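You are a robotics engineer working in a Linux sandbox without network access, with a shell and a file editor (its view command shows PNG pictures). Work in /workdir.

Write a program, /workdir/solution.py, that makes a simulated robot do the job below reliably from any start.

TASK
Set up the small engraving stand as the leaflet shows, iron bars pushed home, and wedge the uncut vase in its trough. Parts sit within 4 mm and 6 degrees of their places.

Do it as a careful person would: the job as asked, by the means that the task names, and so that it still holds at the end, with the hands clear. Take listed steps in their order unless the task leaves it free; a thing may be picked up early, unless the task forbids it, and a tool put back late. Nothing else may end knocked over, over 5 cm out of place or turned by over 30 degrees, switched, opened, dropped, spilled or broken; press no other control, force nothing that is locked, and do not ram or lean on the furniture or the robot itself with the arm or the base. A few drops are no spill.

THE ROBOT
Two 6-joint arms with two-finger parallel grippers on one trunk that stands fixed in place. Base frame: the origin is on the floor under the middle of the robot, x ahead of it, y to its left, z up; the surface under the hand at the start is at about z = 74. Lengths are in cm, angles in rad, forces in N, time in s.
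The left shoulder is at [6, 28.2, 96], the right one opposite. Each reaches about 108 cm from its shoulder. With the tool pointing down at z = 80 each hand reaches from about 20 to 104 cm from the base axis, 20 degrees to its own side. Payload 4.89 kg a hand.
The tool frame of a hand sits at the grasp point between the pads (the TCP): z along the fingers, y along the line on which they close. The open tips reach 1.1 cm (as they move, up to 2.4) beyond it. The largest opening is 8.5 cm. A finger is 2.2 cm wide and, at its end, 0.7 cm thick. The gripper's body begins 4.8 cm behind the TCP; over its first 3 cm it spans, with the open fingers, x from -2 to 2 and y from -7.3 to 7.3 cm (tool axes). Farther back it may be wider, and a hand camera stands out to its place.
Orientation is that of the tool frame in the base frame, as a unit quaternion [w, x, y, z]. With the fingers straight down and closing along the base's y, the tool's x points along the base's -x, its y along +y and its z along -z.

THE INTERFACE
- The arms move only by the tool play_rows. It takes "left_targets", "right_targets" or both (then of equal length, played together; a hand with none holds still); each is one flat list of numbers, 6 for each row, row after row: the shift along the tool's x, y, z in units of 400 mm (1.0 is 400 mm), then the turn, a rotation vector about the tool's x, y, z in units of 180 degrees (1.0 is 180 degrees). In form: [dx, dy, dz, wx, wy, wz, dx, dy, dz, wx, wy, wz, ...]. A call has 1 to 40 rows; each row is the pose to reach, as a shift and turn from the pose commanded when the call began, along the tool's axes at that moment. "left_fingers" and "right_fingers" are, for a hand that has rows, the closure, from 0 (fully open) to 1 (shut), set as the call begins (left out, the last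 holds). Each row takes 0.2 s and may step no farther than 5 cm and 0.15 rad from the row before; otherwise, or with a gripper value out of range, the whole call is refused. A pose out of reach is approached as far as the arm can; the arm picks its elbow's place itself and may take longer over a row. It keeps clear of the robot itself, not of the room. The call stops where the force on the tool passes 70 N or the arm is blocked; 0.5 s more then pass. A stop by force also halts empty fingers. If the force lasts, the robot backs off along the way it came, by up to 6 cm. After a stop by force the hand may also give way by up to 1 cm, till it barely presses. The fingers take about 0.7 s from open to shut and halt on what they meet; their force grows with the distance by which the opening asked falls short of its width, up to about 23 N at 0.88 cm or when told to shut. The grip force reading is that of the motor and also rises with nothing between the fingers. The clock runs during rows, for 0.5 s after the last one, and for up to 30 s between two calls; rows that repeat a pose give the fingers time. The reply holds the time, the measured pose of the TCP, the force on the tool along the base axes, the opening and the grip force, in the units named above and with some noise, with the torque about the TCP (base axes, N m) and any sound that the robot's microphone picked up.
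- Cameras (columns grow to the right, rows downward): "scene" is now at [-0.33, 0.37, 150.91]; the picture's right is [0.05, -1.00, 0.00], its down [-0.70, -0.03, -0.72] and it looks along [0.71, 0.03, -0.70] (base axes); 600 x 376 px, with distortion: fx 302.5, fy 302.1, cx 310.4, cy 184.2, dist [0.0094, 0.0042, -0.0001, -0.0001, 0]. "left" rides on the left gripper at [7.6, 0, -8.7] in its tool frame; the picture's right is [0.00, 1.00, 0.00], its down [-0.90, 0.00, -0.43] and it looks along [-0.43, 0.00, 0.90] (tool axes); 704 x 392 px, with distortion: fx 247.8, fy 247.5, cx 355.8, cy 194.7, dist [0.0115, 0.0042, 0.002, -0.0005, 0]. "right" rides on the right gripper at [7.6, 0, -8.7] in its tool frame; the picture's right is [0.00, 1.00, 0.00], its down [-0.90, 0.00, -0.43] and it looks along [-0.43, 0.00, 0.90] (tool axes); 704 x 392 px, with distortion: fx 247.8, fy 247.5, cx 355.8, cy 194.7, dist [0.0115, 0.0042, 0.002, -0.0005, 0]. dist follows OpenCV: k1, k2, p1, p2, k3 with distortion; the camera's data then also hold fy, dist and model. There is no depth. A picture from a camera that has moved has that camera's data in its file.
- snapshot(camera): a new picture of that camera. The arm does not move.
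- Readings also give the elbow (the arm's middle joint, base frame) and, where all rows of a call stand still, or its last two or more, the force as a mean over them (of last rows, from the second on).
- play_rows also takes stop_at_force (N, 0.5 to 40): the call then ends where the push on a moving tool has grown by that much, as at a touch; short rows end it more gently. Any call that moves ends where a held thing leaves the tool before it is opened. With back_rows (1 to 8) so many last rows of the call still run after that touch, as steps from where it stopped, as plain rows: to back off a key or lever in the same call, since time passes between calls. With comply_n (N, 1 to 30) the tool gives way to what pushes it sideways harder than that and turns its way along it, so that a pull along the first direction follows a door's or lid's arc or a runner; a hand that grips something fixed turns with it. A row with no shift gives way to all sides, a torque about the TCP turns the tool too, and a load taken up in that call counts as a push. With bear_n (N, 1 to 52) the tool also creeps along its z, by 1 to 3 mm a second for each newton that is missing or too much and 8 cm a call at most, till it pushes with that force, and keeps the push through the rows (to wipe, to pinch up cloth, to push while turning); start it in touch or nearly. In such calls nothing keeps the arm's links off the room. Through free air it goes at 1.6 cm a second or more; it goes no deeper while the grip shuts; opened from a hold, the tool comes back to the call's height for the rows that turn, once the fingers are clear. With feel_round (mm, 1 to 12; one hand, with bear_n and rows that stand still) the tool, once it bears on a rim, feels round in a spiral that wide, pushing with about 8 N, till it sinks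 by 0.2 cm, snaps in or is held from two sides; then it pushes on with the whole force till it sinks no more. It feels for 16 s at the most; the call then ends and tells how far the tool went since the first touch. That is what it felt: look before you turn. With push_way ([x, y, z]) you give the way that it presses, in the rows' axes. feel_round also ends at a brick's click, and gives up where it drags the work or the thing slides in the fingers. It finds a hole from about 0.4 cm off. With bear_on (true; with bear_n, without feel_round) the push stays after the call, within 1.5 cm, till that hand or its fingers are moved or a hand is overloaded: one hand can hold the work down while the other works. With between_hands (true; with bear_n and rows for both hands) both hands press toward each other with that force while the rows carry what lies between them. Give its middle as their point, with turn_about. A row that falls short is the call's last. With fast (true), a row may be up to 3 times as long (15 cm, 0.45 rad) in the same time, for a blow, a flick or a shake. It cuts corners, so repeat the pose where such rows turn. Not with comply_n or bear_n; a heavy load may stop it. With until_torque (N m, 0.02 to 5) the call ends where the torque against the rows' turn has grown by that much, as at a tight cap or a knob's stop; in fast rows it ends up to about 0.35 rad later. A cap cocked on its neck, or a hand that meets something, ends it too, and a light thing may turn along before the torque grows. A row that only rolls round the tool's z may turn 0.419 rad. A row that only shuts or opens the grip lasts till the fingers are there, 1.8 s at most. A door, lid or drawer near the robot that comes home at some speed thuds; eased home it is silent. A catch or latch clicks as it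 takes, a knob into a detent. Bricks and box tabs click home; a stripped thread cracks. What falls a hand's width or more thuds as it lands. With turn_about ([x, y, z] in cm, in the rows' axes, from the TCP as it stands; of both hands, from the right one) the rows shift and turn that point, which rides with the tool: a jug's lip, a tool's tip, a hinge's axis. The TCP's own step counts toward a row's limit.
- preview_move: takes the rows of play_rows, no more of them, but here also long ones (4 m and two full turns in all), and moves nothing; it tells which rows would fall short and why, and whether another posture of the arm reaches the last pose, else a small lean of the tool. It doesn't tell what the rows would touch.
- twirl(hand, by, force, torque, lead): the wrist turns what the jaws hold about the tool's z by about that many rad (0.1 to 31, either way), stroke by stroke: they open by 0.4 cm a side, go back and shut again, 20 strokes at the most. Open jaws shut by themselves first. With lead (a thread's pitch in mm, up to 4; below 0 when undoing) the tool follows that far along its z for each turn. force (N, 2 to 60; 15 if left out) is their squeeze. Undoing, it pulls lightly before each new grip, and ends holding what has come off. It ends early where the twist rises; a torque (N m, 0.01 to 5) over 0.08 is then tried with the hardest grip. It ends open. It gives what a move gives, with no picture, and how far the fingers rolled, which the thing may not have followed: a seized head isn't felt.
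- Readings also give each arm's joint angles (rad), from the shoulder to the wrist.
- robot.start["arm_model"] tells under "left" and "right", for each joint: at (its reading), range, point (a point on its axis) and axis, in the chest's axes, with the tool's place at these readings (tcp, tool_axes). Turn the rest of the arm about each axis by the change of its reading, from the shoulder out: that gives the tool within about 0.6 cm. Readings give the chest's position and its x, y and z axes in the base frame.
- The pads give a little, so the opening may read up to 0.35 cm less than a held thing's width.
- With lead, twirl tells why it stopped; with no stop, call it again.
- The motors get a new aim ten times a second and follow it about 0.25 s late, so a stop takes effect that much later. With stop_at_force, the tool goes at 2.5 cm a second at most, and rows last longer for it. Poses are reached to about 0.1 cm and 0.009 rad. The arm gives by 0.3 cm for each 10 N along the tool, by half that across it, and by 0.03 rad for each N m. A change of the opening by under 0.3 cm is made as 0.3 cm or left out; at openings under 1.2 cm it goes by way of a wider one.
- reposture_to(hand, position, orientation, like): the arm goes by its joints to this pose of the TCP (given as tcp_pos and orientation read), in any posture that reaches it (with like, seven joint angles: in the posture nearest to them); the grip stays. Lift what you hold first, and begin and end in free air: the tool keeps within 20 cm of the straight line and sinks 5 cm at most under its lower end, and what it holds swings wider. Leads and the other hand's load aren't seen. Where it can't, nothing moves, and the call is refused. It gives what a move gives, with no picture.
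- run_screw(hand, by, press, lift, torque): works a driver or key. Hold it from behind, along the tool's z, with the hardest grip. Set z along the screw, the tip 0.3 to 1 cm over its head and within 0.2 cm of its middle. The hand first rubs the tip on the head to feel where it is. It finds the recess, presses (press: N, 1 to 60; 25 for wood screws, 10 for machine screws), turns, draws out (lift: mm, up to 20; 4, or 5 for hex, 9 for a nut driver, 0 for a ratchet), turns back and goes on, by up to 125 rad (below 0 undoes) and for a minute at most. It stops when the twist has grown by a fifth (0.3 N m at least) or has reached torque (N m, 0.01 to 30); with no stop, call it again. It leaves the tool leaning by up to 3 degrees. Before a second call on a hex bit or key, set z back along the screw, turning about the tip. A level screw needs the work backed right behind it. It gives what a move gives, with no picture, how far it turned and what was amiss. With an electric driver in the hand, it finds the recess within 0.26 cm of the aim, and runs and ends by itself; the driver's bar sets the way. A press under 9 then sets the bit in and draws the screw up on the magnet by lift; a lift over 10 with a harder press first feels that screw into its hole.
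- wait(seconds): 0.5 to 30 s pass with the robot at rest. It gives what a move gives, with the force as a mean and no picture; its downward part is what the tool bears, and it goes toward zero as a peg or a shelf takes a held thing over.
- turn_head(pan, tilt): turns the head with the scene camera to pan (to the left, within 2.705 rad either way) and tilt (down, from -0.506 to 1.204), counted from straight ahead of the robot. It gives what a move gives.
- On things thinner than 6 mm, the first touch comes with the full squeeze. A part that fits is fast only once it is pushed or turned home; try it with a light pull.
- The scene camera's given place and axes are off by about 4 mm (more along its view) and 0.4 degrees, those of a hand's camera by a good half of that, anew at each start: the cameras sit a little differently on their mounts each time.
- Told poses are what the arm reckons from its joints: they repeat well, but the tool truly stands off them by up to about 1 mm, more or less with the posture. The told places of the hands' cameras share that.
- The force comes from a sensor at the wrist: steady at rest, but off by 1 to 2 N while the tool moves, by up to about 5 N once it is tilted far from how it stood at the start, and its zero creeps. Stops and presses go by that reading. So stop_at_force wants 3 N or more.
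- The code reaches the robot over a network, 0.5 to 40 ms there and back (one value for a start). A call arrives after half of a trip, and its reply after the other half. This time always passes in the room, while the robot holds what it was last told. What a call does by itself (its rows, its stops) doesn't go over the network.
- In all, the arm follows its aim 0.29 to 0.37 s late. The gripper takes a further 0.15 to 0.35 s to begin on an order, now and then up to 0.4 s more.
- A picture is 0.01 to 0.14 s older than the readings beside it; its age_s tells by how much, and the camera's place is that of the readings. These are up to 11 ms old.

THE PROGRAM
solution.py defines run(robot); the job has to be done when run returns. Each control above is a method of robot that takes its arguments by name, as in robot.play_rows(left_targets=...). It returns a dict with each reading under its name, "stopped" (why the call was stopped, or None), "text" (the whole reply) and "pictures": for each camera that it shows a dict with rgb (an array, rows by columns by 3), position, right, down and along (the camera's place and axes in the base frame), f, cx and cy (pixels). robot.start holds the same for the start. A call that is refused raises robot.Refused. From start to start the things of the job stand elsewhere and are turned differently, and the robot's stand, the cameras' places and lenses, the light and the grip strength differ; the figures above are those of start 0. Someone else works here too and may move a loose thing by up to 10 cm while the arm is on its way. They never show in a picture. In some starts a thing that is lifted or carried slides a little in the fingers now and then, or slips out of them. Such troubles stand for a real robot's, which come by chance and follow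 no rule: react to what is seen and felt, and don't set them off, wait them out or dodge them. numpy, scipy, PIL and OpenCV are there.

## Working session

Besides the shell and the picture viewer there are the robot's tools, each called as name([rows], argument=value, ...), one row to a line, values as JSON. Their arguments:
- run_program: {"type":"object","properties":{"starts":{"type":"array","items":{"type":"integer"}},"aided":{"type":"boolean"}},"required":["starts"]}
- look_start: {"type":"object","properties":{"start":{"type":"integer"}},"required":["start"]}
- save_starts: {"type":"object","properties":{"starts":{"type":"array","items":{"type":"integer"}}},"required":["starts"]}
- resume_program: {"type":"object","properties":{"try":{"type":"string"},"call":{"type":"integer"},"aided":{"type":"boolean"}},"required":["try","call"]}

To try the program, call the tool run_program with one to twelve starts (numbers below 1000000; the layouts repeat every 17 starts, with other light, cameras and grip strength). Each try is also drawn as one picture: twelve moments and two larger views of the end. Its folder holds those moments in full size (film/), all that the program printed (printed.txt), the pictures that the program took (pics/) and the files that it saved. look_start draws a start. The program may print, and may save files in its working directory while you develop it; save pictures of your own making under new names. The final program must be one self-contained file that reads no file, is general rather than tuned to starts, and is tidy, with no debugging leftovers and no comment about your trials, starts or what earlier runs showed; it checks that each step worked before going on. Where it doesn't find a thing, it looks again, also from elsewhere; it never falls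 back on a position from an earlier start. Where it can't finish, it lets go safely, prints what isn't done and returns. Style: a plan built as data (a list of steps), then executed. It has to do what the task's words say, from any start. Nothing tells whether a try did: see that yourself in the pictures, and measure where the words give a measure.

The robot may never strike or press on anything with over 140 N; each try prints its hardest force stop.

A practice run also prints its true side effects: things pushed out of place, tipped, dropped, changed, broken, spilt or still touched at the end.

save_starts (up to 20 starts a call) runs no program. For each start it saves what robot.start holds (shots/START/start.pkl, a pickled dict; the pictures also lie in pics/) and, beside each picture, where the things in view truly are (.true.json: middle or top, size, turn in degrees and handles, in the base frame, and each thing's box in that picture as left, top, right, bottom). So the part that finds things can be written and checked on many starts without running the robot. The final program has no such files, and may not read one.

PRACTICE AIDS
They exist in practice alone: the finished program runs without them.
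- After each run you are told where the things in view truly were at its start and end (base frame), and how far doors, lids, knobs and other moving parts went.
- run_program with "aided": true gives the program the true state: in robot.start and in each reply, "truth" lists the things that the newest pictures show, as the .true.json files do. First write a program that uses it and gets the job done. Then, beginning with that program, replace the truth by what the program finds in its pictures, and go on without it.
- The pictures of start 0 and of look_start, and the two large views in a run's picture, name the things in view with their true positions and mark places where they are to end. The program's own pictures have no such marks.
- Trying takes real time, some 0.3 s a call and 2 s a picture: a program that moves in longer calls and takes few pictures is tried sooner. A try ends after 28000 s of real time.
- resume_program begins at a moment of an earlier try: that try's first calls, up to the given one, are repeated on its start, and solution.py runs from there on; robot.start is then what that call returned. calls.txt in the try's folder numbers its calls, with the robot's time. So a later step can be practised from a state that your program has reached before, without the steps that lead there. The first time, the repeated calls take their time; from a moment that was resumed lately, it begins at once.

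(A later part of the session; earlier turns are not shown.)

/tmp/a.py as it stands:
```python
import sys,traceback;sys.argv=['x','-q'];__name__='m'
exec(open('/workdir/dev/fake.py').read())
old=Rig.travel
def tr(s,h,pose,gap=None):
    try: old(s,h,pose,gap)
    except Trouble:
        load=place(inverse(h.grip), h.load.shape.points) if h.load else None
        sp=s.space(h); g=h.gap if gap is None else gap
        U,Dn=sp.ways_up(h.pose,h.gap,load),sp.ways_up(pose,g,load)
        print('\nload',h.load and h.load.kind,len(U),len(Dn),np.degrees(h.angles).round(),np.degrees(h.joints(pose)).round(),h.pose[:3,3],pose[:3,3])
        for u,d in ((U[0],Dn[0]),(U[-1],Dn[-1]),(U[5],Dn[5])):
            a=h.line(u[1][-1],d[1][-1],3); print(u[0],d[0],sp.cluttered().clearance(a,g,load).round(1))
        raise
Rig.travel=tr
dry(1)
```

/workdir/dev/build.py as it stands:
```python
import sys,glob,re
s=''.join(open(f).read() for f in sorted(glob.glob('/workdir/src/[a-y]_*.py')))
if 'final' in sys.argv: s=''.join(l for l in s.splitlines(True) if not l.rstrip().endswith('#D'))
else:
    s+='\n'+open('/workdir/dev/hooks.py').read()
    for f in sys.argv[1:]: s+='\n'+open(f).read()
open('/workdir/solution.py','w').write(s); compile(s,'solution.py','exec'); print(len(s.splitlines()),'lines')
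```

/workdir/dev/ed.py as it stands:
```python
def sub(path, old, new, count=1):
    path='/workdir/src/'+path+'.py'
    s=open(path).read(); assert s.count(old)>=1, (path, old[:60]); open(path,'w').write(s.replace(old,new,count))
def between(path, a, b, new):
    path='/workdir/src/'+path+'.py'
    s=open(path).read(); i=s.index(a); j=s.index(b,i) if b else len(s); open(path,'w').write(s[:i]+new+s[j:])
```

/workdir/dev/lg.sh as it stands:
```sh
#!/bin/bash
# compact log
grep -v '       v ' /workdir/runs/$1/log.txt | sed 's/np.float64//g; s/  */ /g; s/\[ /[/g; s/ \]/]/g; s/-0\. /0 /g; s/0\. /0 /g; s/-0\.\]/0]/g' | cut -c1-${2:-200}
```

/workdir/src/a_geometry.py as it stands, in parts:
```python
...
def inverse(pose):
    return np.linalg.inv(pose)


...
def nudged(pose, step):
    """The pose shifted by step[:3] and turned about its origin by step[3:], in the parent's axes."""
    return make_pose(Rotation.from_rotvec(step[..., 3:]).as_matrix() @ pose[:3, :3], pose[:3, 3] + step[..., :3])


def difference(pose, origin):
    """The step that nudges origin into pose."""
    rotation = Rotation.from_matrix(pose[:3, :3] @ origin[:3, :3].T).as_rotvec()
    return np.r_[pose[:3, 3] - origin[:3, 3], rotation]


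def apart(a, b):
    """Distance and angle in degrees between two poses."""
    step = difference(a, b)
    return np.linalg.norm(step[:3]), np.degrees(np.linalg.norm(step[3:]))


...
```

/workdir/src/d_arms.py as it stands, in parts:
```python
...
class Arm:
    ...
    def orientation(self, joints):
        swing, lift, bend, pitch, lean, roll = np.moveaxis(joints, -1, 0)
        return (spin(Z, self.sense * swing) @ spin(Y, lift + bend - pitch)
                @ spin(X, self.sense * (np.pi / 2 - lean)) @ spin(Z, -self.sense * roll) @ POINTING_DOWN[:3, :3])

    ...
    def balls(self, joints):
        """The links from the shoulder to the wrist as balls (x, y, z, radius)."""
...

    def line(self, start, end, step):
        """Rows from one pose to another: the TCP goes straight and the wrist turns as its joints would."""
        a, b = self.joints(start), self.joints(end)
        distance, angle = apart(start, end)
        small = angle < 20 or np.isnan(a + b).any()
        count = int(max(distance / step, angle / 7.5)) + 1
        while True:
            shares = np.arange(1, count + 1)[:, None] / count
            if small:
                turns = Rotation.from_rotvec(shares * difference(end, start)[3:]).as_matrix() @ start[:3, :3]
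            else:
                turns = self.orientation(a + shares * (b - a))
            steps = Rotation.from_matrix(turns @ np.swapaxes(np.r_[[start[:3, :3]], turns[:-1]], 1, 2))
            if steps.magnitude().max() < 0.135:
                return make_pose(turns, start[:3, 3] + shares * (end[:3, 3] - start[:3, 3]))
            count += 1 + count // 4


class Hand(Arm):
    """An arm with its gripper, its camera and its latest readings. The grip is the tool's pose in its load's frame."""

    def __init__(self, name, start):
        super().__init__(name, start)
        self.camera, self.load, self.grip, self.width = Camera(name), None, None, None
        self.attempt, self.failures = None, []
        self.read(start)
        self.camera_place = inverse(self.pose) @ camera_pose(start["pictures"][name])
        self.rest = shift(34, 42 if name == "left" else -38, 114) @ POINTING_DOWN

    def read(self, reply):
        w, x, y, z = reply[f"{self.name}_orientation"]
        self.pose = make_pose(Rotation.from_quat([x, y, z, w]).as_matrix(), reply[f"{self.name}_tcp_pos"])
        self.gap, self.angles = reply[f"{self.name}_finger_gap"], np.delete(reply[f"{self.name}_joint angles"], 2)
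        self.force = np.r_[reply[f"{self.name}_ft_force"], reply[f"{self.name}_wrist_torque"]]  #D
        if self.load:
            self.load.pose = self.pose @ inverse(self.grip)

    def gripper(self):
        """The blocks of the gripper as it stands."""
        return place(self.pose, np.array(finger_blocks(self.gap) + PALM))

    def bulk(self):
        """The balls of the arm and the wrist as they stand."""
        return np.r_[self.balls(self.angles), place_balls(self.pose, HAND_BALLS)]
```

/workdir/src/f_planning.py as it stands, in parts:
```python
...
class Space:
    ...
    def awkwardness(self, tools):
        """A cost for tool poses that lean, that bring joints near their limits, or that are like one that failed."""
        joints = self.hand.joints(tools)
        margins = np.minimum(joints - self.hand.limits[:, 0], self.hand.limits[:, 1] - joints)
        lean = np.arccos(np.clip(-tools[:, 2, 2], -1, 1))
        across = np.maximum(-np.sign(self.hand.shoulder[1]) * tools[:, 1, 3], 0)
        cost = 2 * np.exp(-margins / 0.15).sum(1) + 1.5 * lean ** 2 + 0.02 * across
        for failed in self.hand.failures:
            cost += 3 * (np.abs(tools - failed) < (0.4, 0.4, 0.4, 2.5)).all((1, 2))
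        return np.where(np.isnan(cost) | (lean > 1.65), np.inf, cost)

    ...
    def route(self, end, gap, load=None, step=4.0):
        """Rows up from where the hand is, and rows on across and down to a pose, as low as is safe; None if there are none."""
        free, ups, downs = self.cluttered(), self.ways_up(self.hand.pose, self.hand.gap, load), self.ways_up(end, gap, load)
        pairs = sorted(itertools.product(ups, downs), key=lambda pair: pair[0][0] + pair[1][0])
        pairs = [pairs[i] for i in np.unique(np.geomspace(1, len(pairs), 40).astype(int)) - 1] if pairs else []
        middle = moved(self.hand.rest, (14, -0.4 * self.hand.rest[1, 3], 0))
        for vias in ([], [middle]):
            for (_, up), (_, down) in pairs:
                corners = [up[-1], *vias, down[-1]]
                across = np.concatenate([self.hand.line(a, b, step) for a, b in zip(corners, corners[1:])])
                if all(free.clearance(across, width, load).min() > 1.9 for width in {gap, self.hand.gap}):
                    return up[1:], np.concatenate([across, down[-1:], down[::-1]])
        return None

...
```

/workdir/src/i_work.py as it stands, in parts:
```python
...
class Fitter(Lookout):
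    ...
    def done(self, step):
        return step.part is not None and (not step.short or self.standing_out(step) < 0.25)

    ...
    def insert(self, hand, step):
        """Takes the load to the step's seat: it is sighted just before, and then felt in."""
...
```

```bash
cd /workdir && sed -i 's/^dry(1)/HARD=20;dry(1)/' /tmp/a.py && OMP_NUM_THREADS=1 python /tmp/a.py
```

```text
1: leg R0.9(0>0) leg L1.3(0>0) leg L0.9(0>0) leg L1.3(0>0) bea R2.0(0>0) bea R2.1(0>0) pla R2.5(10>10n) bar L3.3(0>0) bar R4.9(1>0) cle R2.5(30>30) vas R2.1(0>2) wed L7.1(30>60) 
load None 23 1 [-29. -34. 114.  80.  90. -29.] [ 61.  54.  66. 134. 116.  60.] [ 34.  42. 114.] [ 43.73 -32.65  83.14]Traceback (most recent call last):
  File "/tmp/a.py", line 5, in tr
    try: old(s,h,pose,gap)
         ~~~^^^^^^^^^^^^^^
  File "/workdir/src/g_rig.py", line 93, in travel
    raise Trouble(f"there is no clear way for the {hand.name} hand")
m.Trouble: there is no clear way for the left hand

During handling of the above exception, another exception occurred:

Traceback (most recent call last):
  File "/tmp/a.py", line 15, in <module>
    HARD=20;dry(1)
            ~~~^^^
  File "<string>", line 55, in dry
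  File "/workdir/src/i_work.py", line 234, in fit
    self.take(move)
    ~~~~~~~~~^^^^^^
  File "<string>", line 38, in t
  File "/workdir/src/i_work.py", line 103, in take
    self.travel(hand, hand.attempt @ shift(z=-BACK_OFF), move.opening)
    ~~~~~~~~~~~^^^^^^^^^^^^^^^^^^^^^^^^^^^^^^^^^^^^^^^^^^^^^^^^^^^^^^^
  File "/tmp/a.py", line 11, in tr
    for u,d in ((U[0],Dn[0]),(U[-1],Dn[-1]),(U[5],Dn[5])):
                                                  ~~^^^
IndexError: list index out of range
```

```bash
cd /workdir && cat > /tmp/e.py <<'EOF'
import sys;sys.path.insert(0,'/workdir/dev')
from ed import *
between('d_arms','    def line(','class Hand(','''    def line(self, start, end, step, straight=True):
        """Rows from one pose to another. The wrist turns as its joints would, and the TCP goes straight or as they would."""
        a, b = self.joints(start), self.joints(end)
        distance, angle = apart(start, end)
        known, count = not np.isnan(a + b).any(), int(max(distance / step, angle / 7.5)) + 1
        while True:
            shares = np.arange(count + 1)[:, None] / count
            rows, joints = nudged(start, shares * difference(end, start)), a + shares * (b - a)
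            if known and (angle > 20 or not straight):
                rows[:, :3, :3] = self.orientation(joints)
            if known and not straight:
                rows[:, :3, 3] = self.balls(joints)[:, -1, :3] + self.hand * rows[:, :3, 2]
            steps = inverse(rows[:-1]) @ rows[1:]
            if (Rotation.from_matrix(steps[:, :3, :3]).magnitude().max() < 0.135
                    and np.linalg.norm(steps[:, :3, 3], axis=1).max() < 1.01 * step):
                return rows[1:]
            count += 1 + count // 4


''')
sub('f_planning','''        for vias in ([], [middle]):
''','''        for vias, straight in itertools.product(([], [middle]), (True, False)):
''')
sub('f_planning','self.hand.line(a, b, step) for a, b in zip(corners','self.hand.line(a, b, step, straight) for a, b in zip(corners')
EOF
python /tmp/e.py;  OMP_NUM_THREADS=1 python /tmp/a.py; python dev/build.py
```

```text
1: leg R0.9(0>0) leg L1.3(0>0) leg L0.9(0>0) leg L1.3(0>0) bea R2.0(0>0) bea R2.1(0>0) pla R2.5(10>10n) bar L3.3(0>0) bar R4.9(1>0) cle R2.5(30>30) vas R2.1(0>2) wed L7.1(30>60) 
load None 23 1 [-29. -34. 114.  80.  90. -29.] [ 61.  54.  66. 134. 116.  60.] [ 34.  42. 114.] [ 43.73 -32.65  83.14]
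1915 linesTraceback (most recent call last):
  File "/tmp/a.py", line 5, in tr
    try: old(s,h,pose,gap)
         ~~~^^^^^^^^^^^^^^
  File "/workdir/src/g_rig.py", line 93, in travel
    raise Trouble(f"there is no clear way for the {hand.name} hand")
m.Trouble: there is no clear way for the left hand

During handling of the above exception, another exception occurred:

Traceback (most recent call last):
  File "/tmp/a.py", line 15, in <module>
    HARD=20;dry(1)
            ~~~^^^
  File "<string>", line 55, in dry
  File "/workdir/src/i_work.py", line 234, in fit
    self.take(move)
    ~~~~~~~~~^^^^^^
  File "<string>", line 38, in t
  File "/workdir/src/i_work.py", line 103, in take
    self.travel(hand, hand.attempt @ shift(z=-BACK_OFF), move.opening)
    ~~~~~~~~~~~^^^^^^^^^^^^^^^^^^^^^^^^^^^^^^^^^^^^^^^^^^^^^^^^^^^^^^^
  File "/tmp/a.py", line 11, in tr
    for u,d in ((U[0],Dn[0]),(U[-1],Dn[-1]),(U[5],Dn[5])):
                                                  ~~^^^
IndexError: list index out of range
```

```bash
cd /workdir && cat > /tmp/e.py <<'EOF'
import sys;sys.path.insert(0,'/workdir/dev')
from ed import *
sub('f_planning','+ 0.02 * across','+ 0.0015 * across ** 2')
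EOF
python /tmp/e.py; python dev/build.py
```

```text
1915 lines
```

run_program(starts=[34,36,37,38,39,41,42,43,44,45,46,47], aided=true)

```text
start 34: the program ran to its end; ended at 1528 s after 650 calls; force stops 0; side effects: none; picture: runs/015_start34/film.png
truly, at the start (base frame, cm): stand leg middle [91.7, 11.6, 79.6], turned -1.0 degrees; stand leg middle [63.7, 12.0, 79.6], turned 122.0 degrees; stand leg middle [83.0, 19.3, 79.6], turned 101.0 degrees; stand leg middle [76.2, 23.0, 79.6], turned 86.0 degrees; cross bearer middle [63.5, 20.4, 76.7], turned -63.0 degrees; cross bearer middle [64.2, -10.6, 76.7], turned 56.0 degrees; trough plank middle [72.5, -26.1, 76.1], turned -4.0 degrees; iron bar middle [65.1, 41.5, 74.7], turned -72.0 degrees; iron bar middle [67.8, 31.4, 76.0], turned -90.0 degrees; cleat middle [90.7, 3.4, 77.3], turned 145.0 degrees; uncut vase middle [72.5, -34.5, 77.9], turned -90.0 degrees; wedge middle [91.0, -6.7, 75.4], turned 15.0 degrees
truly, at the end (base frame, cm): stand leg middle [72.0, -3.5, 80.8], turned 0.0 degrees; stand leg middle [81.0, 13.5, 80.8], turned 90.0 degrees; stand leg middle [72.0, 13.6, 80.8], turned 180.0 degrees; stand leg middle [81.0, -3.5, 80.8], turned 89.0 degrees; cross bearer middle [76.5, 13.5, 87.5], turned -91.0 degrees; cross bearer middle [76.5, -3.5, 87.5], turned 90.0 degrees; trough plank middle [76.5, 5.0, 89.3], turned 90.0 degrees; iron bar middle [74.2, -3.6, 88.8], turned 63.0 degrees; iron bar middle [74.5, 13.5, 88.8], turned -91.0 degrees; cleat middle [76.5, 18.5, 92.9], turned 90.0 degrees; uncut vase middle [76.5, 5.2, 93.6], turned 179.0 degrees; wedge middle [76.6, -8.2, 94.0], turned -90.0 degrees
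Trouble: the bearer is not where it was
Trouble: the left bar did not go home
Trouble: the vase does not go in
Trouble: the left bar did not go home
Trouble: there is no clear way for the right hand
Trouble: the left bar did not go home
The stand is set up and the vase is wedged in its trough.

start 36: the program ran to its end; ended at 1114 s after 502 calls; force stops 0; side effects: none; picture: runs/015_start36/film.png
truly, at the start (base frame, cm): stand leg middle [61.9, 25.5, 79.6], turned 106.0 degrees; stand leg middle [54.6, 45.7, 79.6], turned -126.0 degrees; stand leg middle [82.4, 39.9, 79.6], turned 167.0 degrees; stand leg middle [76.7, 20.4, 79.6], turned 134.0 degrees; cross bearer middle [52.5, 13.2, 76.7], turned 167.0 degrees; cross bearer middle [57.6, -16.7, 76.7], turned 105.0 degrees; trough plank middle [64.5, -24.8, 76.1], turned 1.0 degrees; iron bar middle [46.7, 21.1, 74.7], turned -178.0 degrees; iron bar middle [69.0, 47.3, 74.7], turned -94.0 degrees; cleat middle [77.5, 3.4, 77.3], turned -12.0 degrees; uncut vase middle [62.5, -34.5, 77.9], turned -90.0 degrees; wedge middle [49.5, -3.2, 75.4], turned 137.0 degrees
truly, at the end (base frame, cm): stand leg middle [62.0, 13.5, 80.8], turned 89.0 degrees; stand leg middle [62.0, -3.5, 80.8], turned 179.0 degrees; stand leg middle [71.0, -3.5, 80.8], turned 180.0 degrees; stand leg middle [71.0, 13.5, 80.8], turned 179.0 degrees; cross bearer middle [66.6, 13.5, 87.5], turned -91.0 degrees; cross bearer middle [66.5, -3.5, 87.5], turned 89.0 degrees; trough plank middle [66.5, 5.0, 89.3], turned 90.0 degrees; iron bar middle [64.5, -3.5, 88.8], turned -91.0 degrees; iron bar middle [64.5, 13.5, 88.8], turned -90.0 degrees; cleat middle [66.6, 18.6, 92.9], turned 90.0 degrees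; uncut vase middle [66.5, 5.2, 93.6], turned 0.0 degrees; wedge middle [66.6, -8.2, 94.0], turned -89.0 degrees
Trouble: the cleat slipped out of the fingers
Trouble: the vase does not go in
The stand is set up and the vase is wedged in its trough.

start 37: the program ran to its end; ended at 1671 s after 747 calls; force stops 0; side effects: none; picture: runs/015_start37/film.png
truly, at the start (base frame, cm): stand leg middle [53.8, 26.8, 79.6], turned -113.0 degrees; stand leg middle [84.2, 3.6, 79.6], turned -169.0 degrees; stand leg middle [62.1, 16.7, 80.1], turned -145.0 degrees; stand leg middle [73.0, 12.4, 79.6], turned -51.0 degrees; cross bearer middle [58.1, -33.0, 76.7], turned 103.0 degrees; cross bearer middle [86.2, -22.1, 76.7], turned 3.0 degrees; trough plank middle [70.3, -45.1, 76.1], turned -2.0 degrees; iron bar middle [67.3, 27.8, 74.7], turned -133.0 degrees; iron bar middle [59.8, 8.0, 75.2], turned 115.0 degrees; cleat middle [77.6, -29.0, 77.3], turned -93.0 degrees; uncut vase middle [67.5, -54.5, 77.9], turned -90.0 degrees; wedge middle [88.1, -37.9, 75.4], turned -15.0 degrees
truly, at the end (base frame, cm): stand leg middle [67.0, -23.5, 80.8], turned 1.0 degrees; stand leg middle [76.0, -23.4, 80.8], turned -89.0 degrees; stand leg middle [76.0, -6.5, 80.8], turned -90.0 degrees; stand leg middle [67.0, -6.5, 80.8], turned 0.0 degrees; cross bearer middle [71.5, -23.5, 87.5], turned 90.0 degrees; cross bearer middle [71.5, -6.5, 87.5], turned -90.0 degrees; trough plank middle [71.5, -14.9, 89.3], turned -90.0 degrees; iron bar middle [69.4, -23.5, 88.8], turned -90.0 degrees; iron bar middle [69.5, -6.5, 88.8], turned -90.0 degrees; cleat middle [71.6, -1.3, 92.9], turned -90.0 degrees; uncut vase middle [71.5, -14.6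, 93.6], turned 180.0 degrees; wedge middle [71.4, -28.1, 94.0], turned -91.0 degrees
Trouble: the leg slipped out of the fingers
Trouble: the bearer slipped out of the fingers
Trouble: the plank slipped out of the fingers
Trouble: the left bar did not go home
Trouble: the fingers did not close on the bar
Trouble: the right bar did not go home
Trouble: the left bar did not go home
Trouble: the vase does not go in
The stand is set up and the vase is wedged in its trough.

start 38: the program ran to its end; ended at 1459 s after 629 calls; force stops 0; side effects: none; picture: runs/015_start38/film.png
truly, at the start (base frame, cm): stand leg middle [47.9, 15.2, 79.6], turned 179.0 degrees; stand leg middle [73.5, 18.5, 79.6], turned -56.0 degrees; stand leg middle [58.8, 52.5, 79.6], turned 13.0 degrees; stand leg middle [54.2, 35.7, 80.1], turned 48.0 degrees; cross bearer middle [75.2, -2.4, 76.7], turned -36.0 degrees; cross bearer middle [48.5, -0.4, 76.7], turned -4.0 degrees; trough plank middle [65.7, -24.1, 76.1], turned 9.0 degrees; iron bar middle [42.6, 8.5, 74.7], turned 174.0 degrees; iron bar middle [42.6, 37.7, 74.7], turned 16.0 degrees; cleat middle [51.2, -45.2, 77.3], turned 40.0 degrees; uncut vase middle [57.5, -34.5, 77.9], turned -90.0 degrees; wedge middle [44.2, -20.0, 75.4], turned -63.0 degrees; leaflet middle [95.3, 5.2, 87.3], turned -91.0 degrees
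truly, at the end (base frame, cm): stand leg middle [66.0, -3.5, 80.8], turned -180.0 degrees; stand leg middle [66.0, 13.5, 80.8], turned -90.0 degrees; stand leg middle [57.0, -3.5, 80.8], turned 0.0 degrees; stand leg middle [57.0, 13.5, 80.8], turned 0.0 degrees; cross bearer middle [61.6, 13.5, 87.5], turned -90.0 degrees; cross bearer middle [61.6, -3.5, 87.5], turned -90.0 degrees; trough plank middle [61.5, 5.0, 89.3], turned 90.0 degrees; iron bar middle [59.5, -3.5, 88.8], turned -91.0 degrees; iron bar middle [59.5, 13.4, 88.8], turned -89.0 degrees; cleat middle [61.5, 18.6, 92.9], turned 91.0 degrees; uncut vase middle [61.6, 5.2, 93.6], turned -180.0 degrees; wedge middle [61.5, -8.2, 94.0], turned -90.0 degrees
Trouble: the leg slipped out of the fingers
Trouble: the bar is not to be seen in the fingers
Trouble: the vase does not go in
Trouble: the wedge slipped out of the fingers
Trouble: the right bar did not go home
The stand is set up and the vase is wedged in its trough.

start 39: the program ran to its end; ended at 1200 s after 504 calls; force stops 0; side effects: none; picture: runs/015_start39/film.png
truly, at the start (base frame, cm): stand leg middle [49.9, 18.3, 79.6], turned 133.0 degrees; stand leg middle [81.2, 34.2, 75.4], turned 173.0 degrees; stand leg middle [56.3, 20.4, 79.6], turned 85.0 degrees; stand leg middle [60.5, 31.7, 80.1], turned -164.0 degrees; cross bearer middle [51.7, 5.0, 76.7], turned -54.0 degrees; cross bearer middle [51.4, -19.1, 76.7], turned 122.0 degrees; trough plank middle [62.7, -30.3, 76.1], turned 0.0 degrees; iron bar middle [54.2, 41.4, 74.7], turned 62.0 degrees; iron bar middle [62.6, 15.8, 74.7], turned -90.0 degrees; cleat middle [80.8, -18.7, 75.2], turned 159.0 degrees; uncut vase middle [62.5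, -39.5, 77.9], turned -90.0 degrees; wedge middle [76.5, -14.5, 75.4], turned -171.0 degrees
truly, at the end (base frame, cm): stand leg middle [62.0, 8.5, 80.8], turned -180.0 degrees; stand leg middle [62.0, -8.5, 80.8], turned 0.0 degrees; stand leg middle [71.0, -8.5, 80.8], turned 91.0 degrees; stand leg middle [71.0, 8.5, 80.8], turned 180.0 degrees; cross bearer middle [66.5, 8.5, 87.5], turned -90.0 degrees; cross bearer middle [66.6, -8.5, 87.5], turned 90.0 degrees; trough plank middle [66.6, -0.1, 89.3], turned 90.0 degrees; iron bar middle [64.5, 8.5, 88.8], turned -90.0 degrees; iron bar middle [64.5, -8.5, 88.8], turned -90.0 degrees; cleat middle [66.5, 13.6, 92.9], turned -89.0 degrees; uncut vase middle [66.5, 0.1, 93.6], turned 0.0 degrees; wedge middle [66.6, -13.2, 94.0], turned -90.0 degrees
Trouble: the bar is not to be seen in the fingers
Trouble: the vase does not go in
The stand is set up and the vase is wedged in its trough.

start 41: the program ran to its end; ended at 1274 s after 561 calls; force stops 0; side effects: none; picture: runs/015_start41/film.png
truly, at the start (base frame, cm): stand leg middle [83.0, 37.0, 79.6], turned 15.0 degrees; stand leg middle [70.0, -5.8, 79.6], turned -91.0 degrees; stand leg middle [57.7, 41.8, 79.6], turned 113.0 degrees; stand leg middle [74.9, 28.0, 79.6], turned -177.0 degrees; cross bearer middle [46.2, 5.9, 76.7], turned 146.0 degrees; cross bearer middle [47.1, -9.3, 76.7], turned 178.0 degrees; trough plank middle [59.8, -31.3, 76.1], turned 2.0 degrees; iron bar middle [46.8, 37.8, 74.9], turned -135.0 degrees; iron bar middle [52.8, 26.4, 76.0], turned -90.0 degrees; cleat middle [54.4, -18.6, 77.3], turned -51.0 degrees; uncut vase middle [57.5, -39.5, 77.9], turned -90.0 degrees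; wedge middle [74.9, 8.6, 75.4], turned 138.0 degrees; leaflet middle [92.2, -7.6, 87.3], turned -91.0 degrees
truly, at the end (base frame, cm): stand leg middle [57.0, 8.5, 80.8], turned 0.0 degrees; stand leg middle [66.0, -8.5, 80.8], turned -90.0 degrees; stand leg middle [57.0, -8.5, 80.8], turned 90.0 degrees; cross bearer middle [61.5, 8.5, 87.5], turned 90.0 degrees; cross bearer middle [61.5, -8.5, 87.5], turned 90.0 degrees; trough plank middle [61.5, 0.0, 89.3], turned 90.0 degrees; iron bar middle [59.4, -8.4, 88.8], turned -91.0 degrees; iron bar middle [59.5, 8.5, 88.8], turned -90.0 degrees; cleat middle [61.6, 13.6, 92.9], turned -90.0 degrees; uncut vase middle [61.5, 0.1, 93.6], turned 179.0 degrees; wedge middle [61.4, -13.2, 94.0], turned -90.0 degrees; leaflet middle [92.2, -7.6, 87.3], turned -91.0 degrees
Trouble: the bar is not to be seen in the fingers
Trouble: the vase does not go in
Trouble: the vase does not go in
Trouble: there is no clear way for the left hand
Trouble: there is no clear way for the left hand
Trouble: there is no clear way for the left hand
Trouble: there is no clear way for the left hand
Trouble: there is no clear way for the left hand
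Trouble: there is no clear way for the left hand
Trouble: there is no clear way for the left hand
Trouble: there is no clear way for the left hand
Trouble: there is no clear way for the left hand
Not done: the last check

start 42: the program ran to its end; ended at 1337 s after 528 calls; force stops 0; side effects: none; picture: runs/015_start42/film.png
truly, at the start (base frame, cm): stand leg middle [61.2, 32.4, 79.6], turned -6.0 degrees; stand leg middle [53.0, -7.8, 79.6], turned 0.0 degrees; stand leg middle [86.5, -11.1, 79.6], turned -116.0 degrees; stand leg middle [85.2, 31.9, 79.6], turned 158.0 degrees; cross bearer middle [58.8, -7.6, 76.7], turned -6.0 degrees; cross bearer middle [59.4, -26.6, 76.7], turned 31.0 degrees; trough plank middle [72.0, -39.1, 76.1], turned -3.0 degrees; iron bar middle [62.8, 21.6, 76.0], turned -90.0 degrees; iron bar middle [65.1, 11.4, 74.7], turned -88.0 degrees; cleat middle [76.6, -25.9, 77.3], turned 43.0 degrees; uncut vase middle [67.5, -49.5, 77.9], turned -90.0 degrees; wedge middle [83.6, -22.2, 75.4], turned -88.0 degrees
truly, at the end (base frame, cm): stand leg middle [76.1, -18.4, 80.8], turned 90.0 degrees; stand leg middle [76.0, -1.5, 80.8], turned 0.0 degrees; stand leg middle [67.0, -18.5, 80.8], turned 90.0 degrees; stand leg middle [67.0, -1.5, 80.8], turned 180.0 degrees; cross bearer middle [71.5, -1.5, 87.5], turned -90.0 degrees; cross bearer middle [71.5, -18.5, 87.5], turned 90.0 degrees; trough plank middle [71.5, -9.9, 89.3], turned -90.0 degrees; iron bar middle [69.5, -1.5, 88.8], turned -90.0 degrees; iron bar middle [69.5, -18.5, 88.8], turned -90.0 degrees; cleat middle [77.2, -25.0, 76.4], turned 88.0 degrees; uncut vase middle [67.5, -49.5, 77.9], turned -90.0 degrees; wedge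 middle [83.6, -22.2, 75.4], turned -88.0 degrees
Trouble: the leg slipped out of the fingers
Trouble: the cleat slipped out of the fingers
Trouble: no grip on the cleat suits
Trouble: no grip on the cleat suits
Trouble: no grip on the cleat suits
Trouble: no grip on the cleat suits
Trouble: no grip on the cleat suits
Trouble: no grip on the cleat suits
Trouble: no grip on the cleat suits
Trouble: no grip on the cleat suits
Not done: cleat, vase, wedge

start 43: the program ran to its end; ended at 1780 s after 720 calls; force stops 0; side effects: none; picture: runs/015_start43/film.png
truly, at the start (base frame, cm): stand leg middle [75.5, 26.3, 76.7], turned -180.0 degrees; stand leg middle [58.9, 23.7, 79.6], turned -62.0 degrees; stand leg middle [90.8, 7.7, 79.6], turned 161.0 degrees; stand leg middle [71.1, 15.0, 79.6], turned 75.0 degrees; cross bearer middle [63.1, 10.6, 76.7], turned 31.0 degrees; cross bearer middle [68.7, -21.9, 76.7], turned -154.0 degrees; trough plank middle [82.1, -32.6, 76.1], turned 1.0 degrees; iron bar middle [60.1, -7.1, 74.7], turned 174.0 degrees; iron bar middle [87.3, 23.3, 74.7], turned -169.0 degrees; cleat middle [90.3, 1.1, 77.3], turned 108.0 degrees; uncut vase middle [72.5, -44.5, 77.9], turned -90.0 degrees; wedge middle [90.2, -6.7, 75.4], turned 18.0 degrees
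truly, at the end (base frame, cm): stand leg middle [72.0, 3.5, 80.8], turned -1.0 degrees; stand leg middle [81.0, -13.5, 80.8], turned -90.0 degrees; stand leg middle [72.0, -13.5, 80.8], turned -90.0 degrees; stand leg middle [81.0, 3.5, 80.8], turned 89.0 degrees; cross bearer middle [76.5, 3.5, 87.5], turned 89.0 degrees; cross bearer middle [76.6, -13.5, 87.5], turned -90.0 degrees; trough plank middle [76.5, -5.1, 89.3], turned 90.0 degrees; iron bar middle [74.5, 3.5, 88.8], turned -90.0 degrees; iron bar middle [74.5, -13.6, 88.8], turned -89.0 degrees; cleat middle [76.5, 8.6, 92.9], turned -90.0 degrees; uncut vase middle [76.5, -4.7, 93.6], turned 180.0 degrees; wedge middle [76.5, -18.2, 94.0], turned -90.0 degrees
Trouble: the cleat slipped out of the fingers
Trouble: the wedge slipped out of the fingers
Trouble: the leg slipped out of the fingers
Trouble: the leg slipped out of the fingers
Trouble: the vase does not go in
Trouble: the vase does not go in
Trouble: the wedge slipped out of the fingers
The stand is set up and the vase is wedged in its trough.

start 44: the program ran to its end; ended at 1005 s after 422 calls; force stops 0; side effects: none; picture: runs/015_start44/film.png
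truly, at the start (base frame, cm): stand leg middle [82.2, 39.9, 79.6], turned 106.0 degrees; stand leg middle [58.2, 13.4, 79.6], turned -48.0 degrees; stand leg middle [59.8, 19.9, 79.6], turned 100.0 degrees; stand leg middle [67.2, 24.8, 79.6], turned 120.0 degrees; cross bearer middle [85.8, 8.7, 76.7], turned -178.0 degrees; cross bearer middle [56.8, -5.6, 76.7], turned 128.0 degrees; trough plank middle [68.4, -26.8, 76.1], turned -2.0 degrees; iron bar middle [52.6, 36.6, 74.7], turned 178.0 degrees; iron bar middle [67.6, 47.5, 74.7], turned -90.0 degrees; cleat middle [56.9, -14.1, 77.3], turned 71.0 degrees; uncut vase middle [67.5, -34.5, 77.9], turned -90.0 degrees; wedge middle [87.0, -2.0, 75.4], turned 124.0 degrees
truly, at the end (base frame, cm): stand leg middle [76.0, -3.5, 80.8], turned 90.0 degrees; stand leg middle [67.0, -3.5, 80.8], turned -90.0 degrees; stand leg middle [67.0, 13.5, 80.8], turned -180.0 degrees; stand leg middle [76.0, 13.5, 80.8], turned 90.0 degrees; cross bearer middle [71.6, -3.5, 87.5], turned -90.0 degrees; cross bearer middle [71.5, 13.5, 87.5], turned 90.0 degrees; trough plank middle [71.6, 5.0, 89.3], turned 90.0 degrees; iron bar middle [69.5, -3.5, 88.8], turned -90.0 degrees; iron bar middle [69.4, 13.5, 88.8], turned -89.0 degrees; cleat middle [71.5, 18.6, 92.9], turned 90.0 degrees; uncut vase middle [71.6, 5.1, 93.6], turned 0.0 degrees; wedge middle [71.6, -8.2, 94.0], turned -91.0 degrees
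Trouble: the vase does not go in
The stand is set up and the vase is wedged in its trough.

start 45: the program ran to its end; ended at 1377 s after 557 calls; force stops 0; side effects: none; picture: runs/015_start45/film.png
truly, at the start (base frame, cm): stand leg middle [56.1, 11.8, 79.6], turned 99.0 degrees; stand leg middle [59.1, 26.6, 80.1], turned -138.0 degrees; stand leg middle [71.9, 9.0, 77.9], turned 90.0 degrees; stand leg middle [57.2, 21.1, 80.1], turned 43.0 degrees; cross bearer middle [79.8, 18.4, 76.7], turned -16.0 degrees; cross bearer middle [49.5, -0.1, 76.7], turned 172.0 degrees; trough plank middle [69.5, -33.4, 76.1], turned -174.0 degrees; iron bar middle [67.7, 39.9, 74.7], turned -43.0 degrees; iron bar middle [56.2, -4.5, 74.7], turned -176.0 degrees; cleat middle [52.8, -22.7, 77.3], turned 85.0 degrees; uncut vase middle [62.5, -44.5, 77.9], turned -90.0 degrees; wedge middle [80.6, -22.1, 75.4], turned 88.0 degrees
truly, at the end (base frame, cm): stand leg middle [71.0, -13.5, 80.8], turned 0.0 degrees; stand leg middle [62.0, -13.5, 80.8], turned -180.0 degrees; stand leg middle [71.0, 3.5, 80.8], turned 180.0 degrees; stand leg middle [62.0, 3.5, 80.8], turned 0.0 degrees; cross bearer middle [66.5, 3.4, 87.5], turned -90.0 degrees; cross bearer middle [66.5, -13.5, 87.5], turned 90.0 degrees; trough plank middle [66.4, -5.0, 89.3], turned -90.0 degrees; iron bar middle [64.5, 3.4, 88.8], turned -90.0 degrees; iron bar middle [53.5, -56.9, 74.7], turned -30.0 degrees; cleat middle [52.8, -22.7, 77.3], turned 85.0 degrees; uncut vase middle [62.5, -44.5, 77.9], turned -90.0 degrees; wedge middle [80.6, -22.1, 75.4], turned 88.0 degrees
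Trouble: the bar did not stay as it was laid down
Trouble: the leg slipped out of the fingers
Trouble: no grip on the bar suits
Trouble: no grip on the bar suits
Trouble: no grip on the bar suits
Trouble: no bar is to be seen
Trouble: no grip on the bar suits
Trouble: no grip on the bar suits
Trouble: no grip on the bar suits
Trouble: no grip on the bar suits
Trouble: no grip on the bar suits
Not done: right bar, cleat, vase, wedge

start 46: the program ran to its end; ended at 1422 s after 600 calls; force stops 0; side effects: none; picture: runs/015_start46/film.png
truly, at the start (base frame, cm): stand leg middle [88.0, 25.5, 79.6], turned -172.0 degrees; stand leg middle [85.9, -1.7, 79.6], turned 47.0 degrees; stand leg middle [93.2, -0.9, 79.6], turned 165.0 degrees; stand leg middle [61.3, 22.2, 79.6], turned -158.0 degrees; cross bearer middle [64.2, 5.5, 76.7], turned 178.0 degrees; cross bearer middle [63.0, -14.9, 76.7], turned 74.0 degrees; trough plank middle [73.6, -29.8, 76.1], turned 7.0 degrees; iron bar middle [66.3, 38.1, 74.9], turned -138.0 degrees; iron bar middle [70.6, 16.8, 74.7], turned 92.0 degrees; cleat middle [57.5, -0.8, 77.3], turned -151.0 degrees; uncut vase middle [72.5, -39.5, 77.9], turned -90.0 degrees; wedge middle [91.8, -12.0, 75.4], turned -48.0 degrees
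truly, at the end (base frame, cm): stand leg middle [72.0, 8.5, 80.8], turned 180.0 degrees; stand leg middle [81.0, -8.5, 80.8], turned 0.0 degrees; stand leg middle [72.0, -8.5, 80.8], turned 179.0 degrees; stand leg middle [81.0, 8.5, 80.8], turned 180.0 degrees; cross bearer middle [76.6, 8.4, 87.5], turned 90.0 degrees; cross bearer middle [76.5, -8.5, 87.5], turned 90.0 degrees; trough plank middle [76.5, -0.1, 89.3], turned 90.0 degrees; iron bar middle [74.5, 8.4, 88.8], turned -90.0 degrees; iron bar middle [74.5, -8.6, 88.8], turned -90.0 degrees; cleat middle [76.6, 13.5, 92.9], turned -90.0 degrees; uncut vase middle [76.6, 0.1, 93.6], turned 180.0 degrees; wedge middle [76.4, -13.2, 94.0], turned -91.0 degrees
Trouble: the right bar did not go home
Trouble: the vase does not go in
Trouble: the vase does not go in
The stand is set up and the vase is wedged in its trough.

start 47: the program ran to its end; ended at 2460 s after 905 calls; force stops 0; side effects: none; picture: runs/015_start47/film.png
truly, at the start (base frame, cm): stand leg middle [81.0, 10.2, 79.6], turned -166.0 degrees; stand leg middle [75.7, 8.1, 79.6], turned -154.0 degrees; stand leg middle [79.2, 40.8, 79.6], turned -53.0 degrees; stand leg middle [82.0, 31.9, 79.6], turned -31.0 degrees; cross bearer middle [53.6, 8.7, 76.7], turned -174.0 degrees; cross bearer middle [51.3, -9.6, 76.7], turned -7.0 degrees; trough plank middle [67.4, -24.4, 76.1], turned -6.0 degrees; iron bar middle [55.6, 25.6, 74.7], turned 105.0 degrees; iron bar middle [60.7, 46.1, 74.7], turned -43.0 degrees; cleat middle [85.1, -2.0, 77.3], turned 158.0 degrees; uncut vase middle [62.5, -34.5, 77.9], turned -90.0 degrees; wedge middle [61.2, -9.6, 75.4], turned 101.0 degrees
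truly, at the end (base frame, cm): stand leg middle [62.0, -3.5, 80.8], turned 90.0 degrees; stand leg middle [62.0, 13.5, 80.8], turned 0.0 degrees; stand leg middle [71.0, 13.5, 80.8], turned -90.0 degrees; stand leg middle [53.7, -2.0, 75.4], turned -116.0 degrees; cross bearer middle [54.2, -40.2, 81.3], turned 58.0 degrees; cross bearer middle [62.8, -25.8, 84.5], turned 55.0 degrees; trough plank middle [60.2, -34.1, 83.0], turned 60.0 degrees; iron bar middle [55.4, -37.5, 75.0], turned -60.0 degrees; iron bar middle [64.4, -26.3, 82.6], turned 33.0 degrees; cleat middle [58.6, 47.4, 75.2], turned 169.0 degrees; uncut vase middle [76.4, 4.6, 76.9], turned 0.0 degrees; wedge middle [61.2, -9.6, 75.4], turned 101.0 degrees
Trouble: the leg slipped out of the fingers
Trouble: the bar is not to be seen in the fingers
Trouble: the left bar did not go home
Trouble: the bar is not to be seen in the fingers
Trouble: the bar slipped out of the fingers
Trouble: the right bar did not go home
Trouble: the vase does not go in
Trouble: the right bar did not go home
Trouble: the vase slipped out of the fingers
Trouble: the vase did not stay in its place
Trouble: the bearer is not to be seen in the fingers
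Trouble: the bearer is not to be seen in the fingers
Trouble: the bearer slipped out of the fingers
Trouble: the right hand did not get where it was sent
Trouble: the right hand did not get where it was sent
Trouble: the bearer did not stay as it was laid down
Not done: rear right leg, left bearer, right bearer, plank, left bar, right bar, cleat, vase, wedge
```

```bash
cd /workdir
for s in 44 36 46; do echo "== $s"; bash dev/lg.sh 015_start$s 170 | grep -A26 " vase [lr]" | grep -v "shown\|in place .*\(bar\|cleat\)" | head -34; done
```

```text
== 44
[71 646|85] vase right cost 2.2 from [67.6 -34.5 77.8] tilt 1 -> 3 w 5.0 open 7.0 at [0 -1.8 -2.2]
[72 650|85] hover vase moved 0.06
[72 658|85] gripped gap 5.20 of 5.00 [0.01 0.05 0.] [-0.2 -1.6 -0.2 0.18 -0.06 0.05] False
[72 665|85] carried [-0.6 -1.3 -3. 0.19 -0.08 0.02]
[72 669|85] watch True [-23.94 0.8 11.2]
[74 669|86] sight 1 [0.17 0 0.08] [0.6 -0.1 -0.2] ['err[0.07 0.04 -0.03]']
[74 677|86] insert vase (0, 0) left 3.11 [-0.4 -1.4 -3. 0.22 -0.06 0.04]
[76 680|86] sight 1 [0 -0.02 0.01] [0.1 0 -0.1] ['err[0.06 0.04 -0.03]']
[76 688|86] insert vase (0, 0) left 3.18 [-0.6 -1.4 -3.4 0.22 -0.08 0.04]
[78 690|87] sight 1 [-0.01 -0.02 -0.01] [0.2 -0.3 0] ['err[0.06 0.04 -0.03]']
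[78 698|87] insert vase (0.25, 0) left 3.16 [-0.4 -1.2 -2.8 0.19 -0.06 0.04]
[80 701|87] sight 1 [-0.01 0.09 0.03] [-0.1 0.1 0.] ['err[0.06 0.04 -0.04]']
[80 710|87] insert vase (-0.25, 0) left 2.79 [0.3 -1.5 -3.2 0.24 0.05 0.02]
[82 712|87] sight 1 [0.02 -0.08 -0.02] [0.1 -0.1 0.1] ['err[0.06 0.04 -0.04]']
[82 721|88] insert vase (0, 0.25) left 2.88 [-0.1 -1.9 -3.1 0.29 -0.01 0.02]
[84 724|88] sight 1 [-0.03 0.03 0] [0 0.1 -0.1] ['err[0.06 0.04 -0.04]']
[84 732|88] insert vase (0, -0.25) left 3.30 [0 -0.7 -3.4 0.12 0 0.03]
[84 734|88] TROUBLE Trouble('the vase does not go in') 
--
[100 845|96] vase left cost 5.9 from [58.6 -21.1 86.] tilt 60 -> 33 w 5.0 open 7.0 at [0 -0.9 -1.7]
[101 850|96] hover vase moved 0.20
[101 859|96] gripped gap 5.24 of 5.00 [-0.02 0 0.02] [-3.1 1.7 -0.7 -0.16 -0.22 0.09] False
[101 868|96] carried [-1.3 -0.5 -3.8 0.04 -0.13 0.1]
[101 872|96] watch True [-23.61 0.89 11.13]
[103 872|96] sight 1 [-0.01 0.11 0.02] [0.5 0 0.1] ['err[-0.05 0 -0.04]']
[103 885|96] insert vase (0, 0) left 0.17 [-1.3 0.1 -3.5 -0.07 -0.17 0.17]
[105 889|96] in place vase [0.02 -0.13 -0.03] [-0.6 0.2 0.]
[105 898|97] wedge left cost 5.3 from [86.6 57.2 75.4] tilt 40 -> 50 w 2.8 open 4.8 at [-0.4 0 3.4]
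[106 903|97] hover wedge moved 0.15
[106 911|97] gripped gap 2.80 of 2.80 [0.04 -0.02 0.02] [1. 1.8 2.2 -0.28 0.34 -0.15] False
[106 920|97] carried [-2.9 0.2 -1.6 -0.14 -0.24 0.31]
[106 924|97] watch True [-17.9 -6.69 9.56]
[108 924|97] sight 1 [0.1 0.02 0.06] [-0.1 0.1 1.] ['err[-0.04 0.04 -0.04]']
[108 931|97] insert wedge (0, 0) left 0.04 [-2.9 -0.3 7. -0.23 -0.08 0.27]
== 36
[97 732|100] vase right cost 2.2 from [62.4 -34.5 77.8] tilt 1 -> 2 w 5.0 open 7.0 at [0 -1.8 -2.2]
[98 735|100] hover vase moved 0.05
[98 744|100] gripped gap 5.17 of 5.00 [0 -0.01 -0.01] [0.3 -0.2 -0.6 0.01 0.06 0.02] False
[98 750|100] carried [-0.5 0.1 -3.3 0.03 -0.04 0.02]
[98 754|100] watch True [-23.8 0.97 10.93]
[100 754|101] sight 1 [-0.04 -0.16 0.09] [0.5 0.1 -0.4] ['err[-0.06 0.09 -0.03]']
[102 756|101] sight 1 [-0.01 0 0.02] [0.1 -0.2 0.] ['err[-0.06 0.09 -0.03]']
[102 764|101] insert vase (0, 0) left 2.74 [-0.4 0 -3.6 0.04 -0.04 0.04]
[104 767|101] sight 1 [0.02 -0.01 0] [0.1 0.4 0.1] ['err[-0.06 0.09 -0.03]']
[104 775|101] insert vase (0, 0) left 2.90 [-0.3 0.3 -3.4 0 -0.02 0.05]
[106 778|102] sight 1 [-0.01 0 0.] [0.1 -0.1 -0.1] ['err[-0.06 0.09 -0.03]']
[106 786|102] insert vase (0.25, 0) left 3.06 [-0.3 0.2 -2.9 0.02 -0.04 0.04]
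[108 788|102] sight 1 [-0.02 0 0.02] [-0.1 0.2 -0.1] ['err[-0.06 0.09 -0.03]']
[108 796|102] insert vase (-0.25, 0) left 2.95 [0 0 -3.5 0.03 0 0.04]
[110 799|103] sight 1 [0.02 -0.02 -0.04] [0.2 0.1 0.1] ['err[-0.06 0.09 -0.03]']
[110 807|103] insert vase (0, 0.25) left 2.92 [-0.4 0 -3.2 0.06 -0.05 0.04]
[112 810|103] sight 1 [-0.03 0 0.03] [0 0 0.] ['err[-0.06 0.09 -0.03]']
[112 818|103] insert vase (0, -0.25) left 3.41 [-0.4 0.3 -3.5 -0.01 -0.05 0.04]
[112 820|103] TROUBLE Trouble('the vase does not go in') 
--
[128 930|110] vase left cost 5.8 from [53.4 -20.7 86.1] tilt 60 -> 32 w 5.0 open 7.0 at [0 -0.9 -1.7]
[129 935|111] hover vase moved 0.34
[129 943|111] gripped gap 5.20 of 5.00 [-0.03 -0.04 0.04] [-1.9 -1.9 -0.1 0.13 -0.13 0.35] False
[129 951|111] carried [-2.3 -1.6 -3.8 0.21 -0.26 0.23]
[129 955|111] watch True [-23.72 0.85 11.35]
[131 955|111] sight 1 [-0.07 -0.04 -0.29] [0.3 0 -0.1] ['err[-0.2 0.05 -0.04]']
[131 967|111] insert vase (0, 0) left 0.14 [-1.6 -1.5 -3. 0.19 -0.17 0.19]
[133 971|111] in place vase [0.07 -0.13 -0.15] [-0.8 -0.2 0.]
[133 980|112] wedge right cost 5.1 from [67.4 -47. 75.4] tilt 40 -> 50 w 2.8 open 4.8 at [-0.4 0 3.4]
[134 985|112] hover wedge moved 0.14
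[134 993|112] gripped gap 2.79 of 2.80 [0 -0.03 -0.08] [0.4 -0.1 0.2 -0.06 0.1 0.03] False
[134 1001|112] carried [0.8 -0.4 -1.1 -0.11 0.06 0.]
[134 1007|112] watch True [-14.48 12.03 9.59]
[136 1007|113] sight 1 [-0.02 0.11 -0.25] [-0.7 -0.1 0] ['err[-0.13 0.16 -0.04]']
== 46
[90 786|111] vase right cost 2.1 from [72.4 -39.6 77.9] tilt 0 -> 3 w 5.0 open 7.0 at [0 -1.8 -2.2]
[91 790|111] hover vase moved 0.11
[91 798|111] gripped gap 5.16 of 5.00 [0 0.07 0.01] [-0.3 -0.1 0.3 0.01 -0.06 -0.01] False
[91 805|112] carried [0 -0.2 -2.5 0.07 -0.01 0.01]
[91 809|112] watch True [-23.71 0.94 11.05]
[93 809|112] sight 1 [0.02 -0.23 0.01] [0.3 0.1 -0.3] ['err[-0.13 -0.04 -0.05]']
[93 817|112] insert vase (0, 0) left 3.64 [0.1 -0.4 -2.3 0.09 0 0.01]
[95 819|112] sight 1 [-0.02 -0.01 -0.03] [0.1 0.1 0.2] ['err[-0.12 -0.03 -0.05]']
[95 827|112] insert vase (0, 0) left 3.61 [-0.4 -0.2 -2.9 0.07 -0.07 0.]
[97 829|113] sight 1 [0.03 -0.01 0.01] [0.1 -0.1 0.] ['err[-0.12 -0.04 -0.05]']
[97 836|113] insert vase (0.25, 0) left 3.65 [-0.1 -0.7 -2.9 0.13 -0.03 0.01]
[99 839|113] sight 1 [-0.03 0.02 0.01] [0.1 -0.2 -0.1] ['err[-0.12 -0.03 -0.05]']
[99 846|113] insert vase (-0.25, 0) left 3.41 [-0.2 -0.6 -2.8 0.11 -0.03 0.]
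[101 849|114] sight 1 [-0.02 0.01 -0.04] [0 0 -0.1] ['err[-0.12 -0.03 -0.05]']
[101 857|114] insert vase (0, 0.25) left 3.09 [-0.5 -0.6 -2.9 0.11 -0.08 0.]
[103 860|114] sight 1 [0 -0.01 0.02] [0.2 -0.1 -0.1] ['err[-0.13 -0.03 -0.05]']
[103 867|114] insert vase (0, -0.25) left 3.69 [-0.3 -0.6 -2.9 0.12 -0.05 0.02]
[103 869|114] TROUBLE Trouble('the vase does not go in') 
--
[119 981|121] vase right cost 2.6 from [76.7 -51.5 76.8] tilt 15 -> 3 w 5.0 open 7.0 at [0 -1. -2.2]
[120 988|121] hover vase moved 0.32
[120 996|121] gripped gap 5.16 of 5.00 [0.01 -0.01 0.04] [-0.7 -0.6 -0.2 0.06 -0.07 0.05] False
[120 1008|121] carried [-0.4 -0.9 -3. 0.16 -0.05 0.01]
[120 1012|121] watch True [-23.67 0.86 10.9]
[122 1012|122] sight 1 [-0.04 -0.31 0.07] [-0.3 -0.1 0.3] ['err[-0.11 -0.04 -0.05]']
[122 1020|122] insert vase (0, 0) left 2.75 [-0.3 -0.7 -3.1 0.12 -0.05 0.]
[124 1023|122] sight 1 [0 0 0.01] [-0.1 -0.2 -0.1] ['err[-0.1 -0.05 -0.05]']
[124 1032|122] insert vase (0, 0) left 2.69 [0.1 -0.5 -3. 0.09 0.01 0.02]
[126 1035|122] sight 1 [-0.03 -0.01 0.04] [0 0 -0.1] ['err[-0.09 -0.05 -0.05]']
[126 1043|123] insert vase (0.25, 0) left 2.93 [-0.1 -0.6 -2.8 0.1 -0.01 0.]
[128 1046|123] sight 1 [0.03 0.02 -0.03] [0 0.1 0.1] ['err[-0.09 -0.05 -0.05]']
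[128 1054|123] insert vase (-0.25, 0) left 2.81 [0.1 -0.6 -2.8 0.11 0 0.01]
[130 1057|123] sight 1 [-0.01 0 -0.02] [0.1 0 0.2] ['err[-0.11 -0.04 -0.05]']
[130 1065|123] insert vase (0, 0.25) left 2.48 [-0.2 -0.6 -3.2 0.11 -0.03 0.]
```

```bash
cd /workdir && grep -h DROP runs/015_*/log.txt | sed 's/stopped in row//; s/; the commanded.*//; s/  */ /g' | cut -c1-150
```

```text
[71 600|87] DROP cleat [11.08 -1.6 15.39] gap 0.0 2.41 7 (left hand): the held thing left the tool
[30 240|58] DROP leg [ 1.63 27.39 17.17] gap 0.0 2.8 6 (left hand): the held thing left the tool
[61 474|84] DROP bearer [ -5.43 -12.38 18.71] gap 0.0 3.19 4 (right hand): the held thing left the tool
[87 659|114] DROP plank [ -1.14 -30.16 11.18] gap 2.91 5.6 5 (right hand): the held thing left the tool
[25 200|51] DROP leg [ 2.28 8.42 20.46] gap 0.0 2.79 14 (left hand): the held thing left the tool
[147 1137|124] DROP wedge [ -8. -19.99 21.86] gap 0.0 2.79 10 (right hand): the held thing left the tool
[22 153|40] DROP leg [ 7.91 -6.11 19.89] gap 0.0 2.8 11 (right hand): the held thing left the tool
[80 657|82] DROP cleat [ 7.95 -19.03 18.86] gap 0.0 2.4 9 (right hand): the held thing left the tool
[17 114|45] DROP cleat [13.71 6.19 17.37] gap 0.0 2.39 8 (left hand): the held thing left the tool
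[33 235|121] DROP wedge [ 0.91 52.01 4.01] gap 0.0 2.79 28 (left hand): the held thing left the tool
[64 570|354] DROP leg [ 9.02 14.34 9.06] gap 0.0 2.79 4 (left hand): the held thing left the tool
[80 687|424] DROP leg [-9.37 39.05 15.82] gap 0.0 2.79 11 (left hand): the held thing left the tool
[203 1603|486] DROP wedge [ 1.31 51.69 14.51] gap 0.0 2.79 7 (left hand): the held thing left the tool
[56 417|104] DROP leg [-7.42 31.67 20.14] gap 0.0 2.82 8 (left hand): the held thing left the tool
[27 235|86] DROP leg [14.53 5.41 18.12] gap 0.0 2.81 7 (left hand): the held thing left the tool
[138 1158|305] DROP bar [-8.9 46.19 13.21] gap 0.0 0.97 7 (left hand): the held thing left the tool
[225 1779|448] DROP vase [-15.13 -25.61 20.64] gap 3.94 5.15 5 (left hand): the held thing left the tool
[280 2181|637] DROP bearer [-14.56 -25.74 21.19] gap 0.0 3.2 15 (left hand): the held thing left the tool
```

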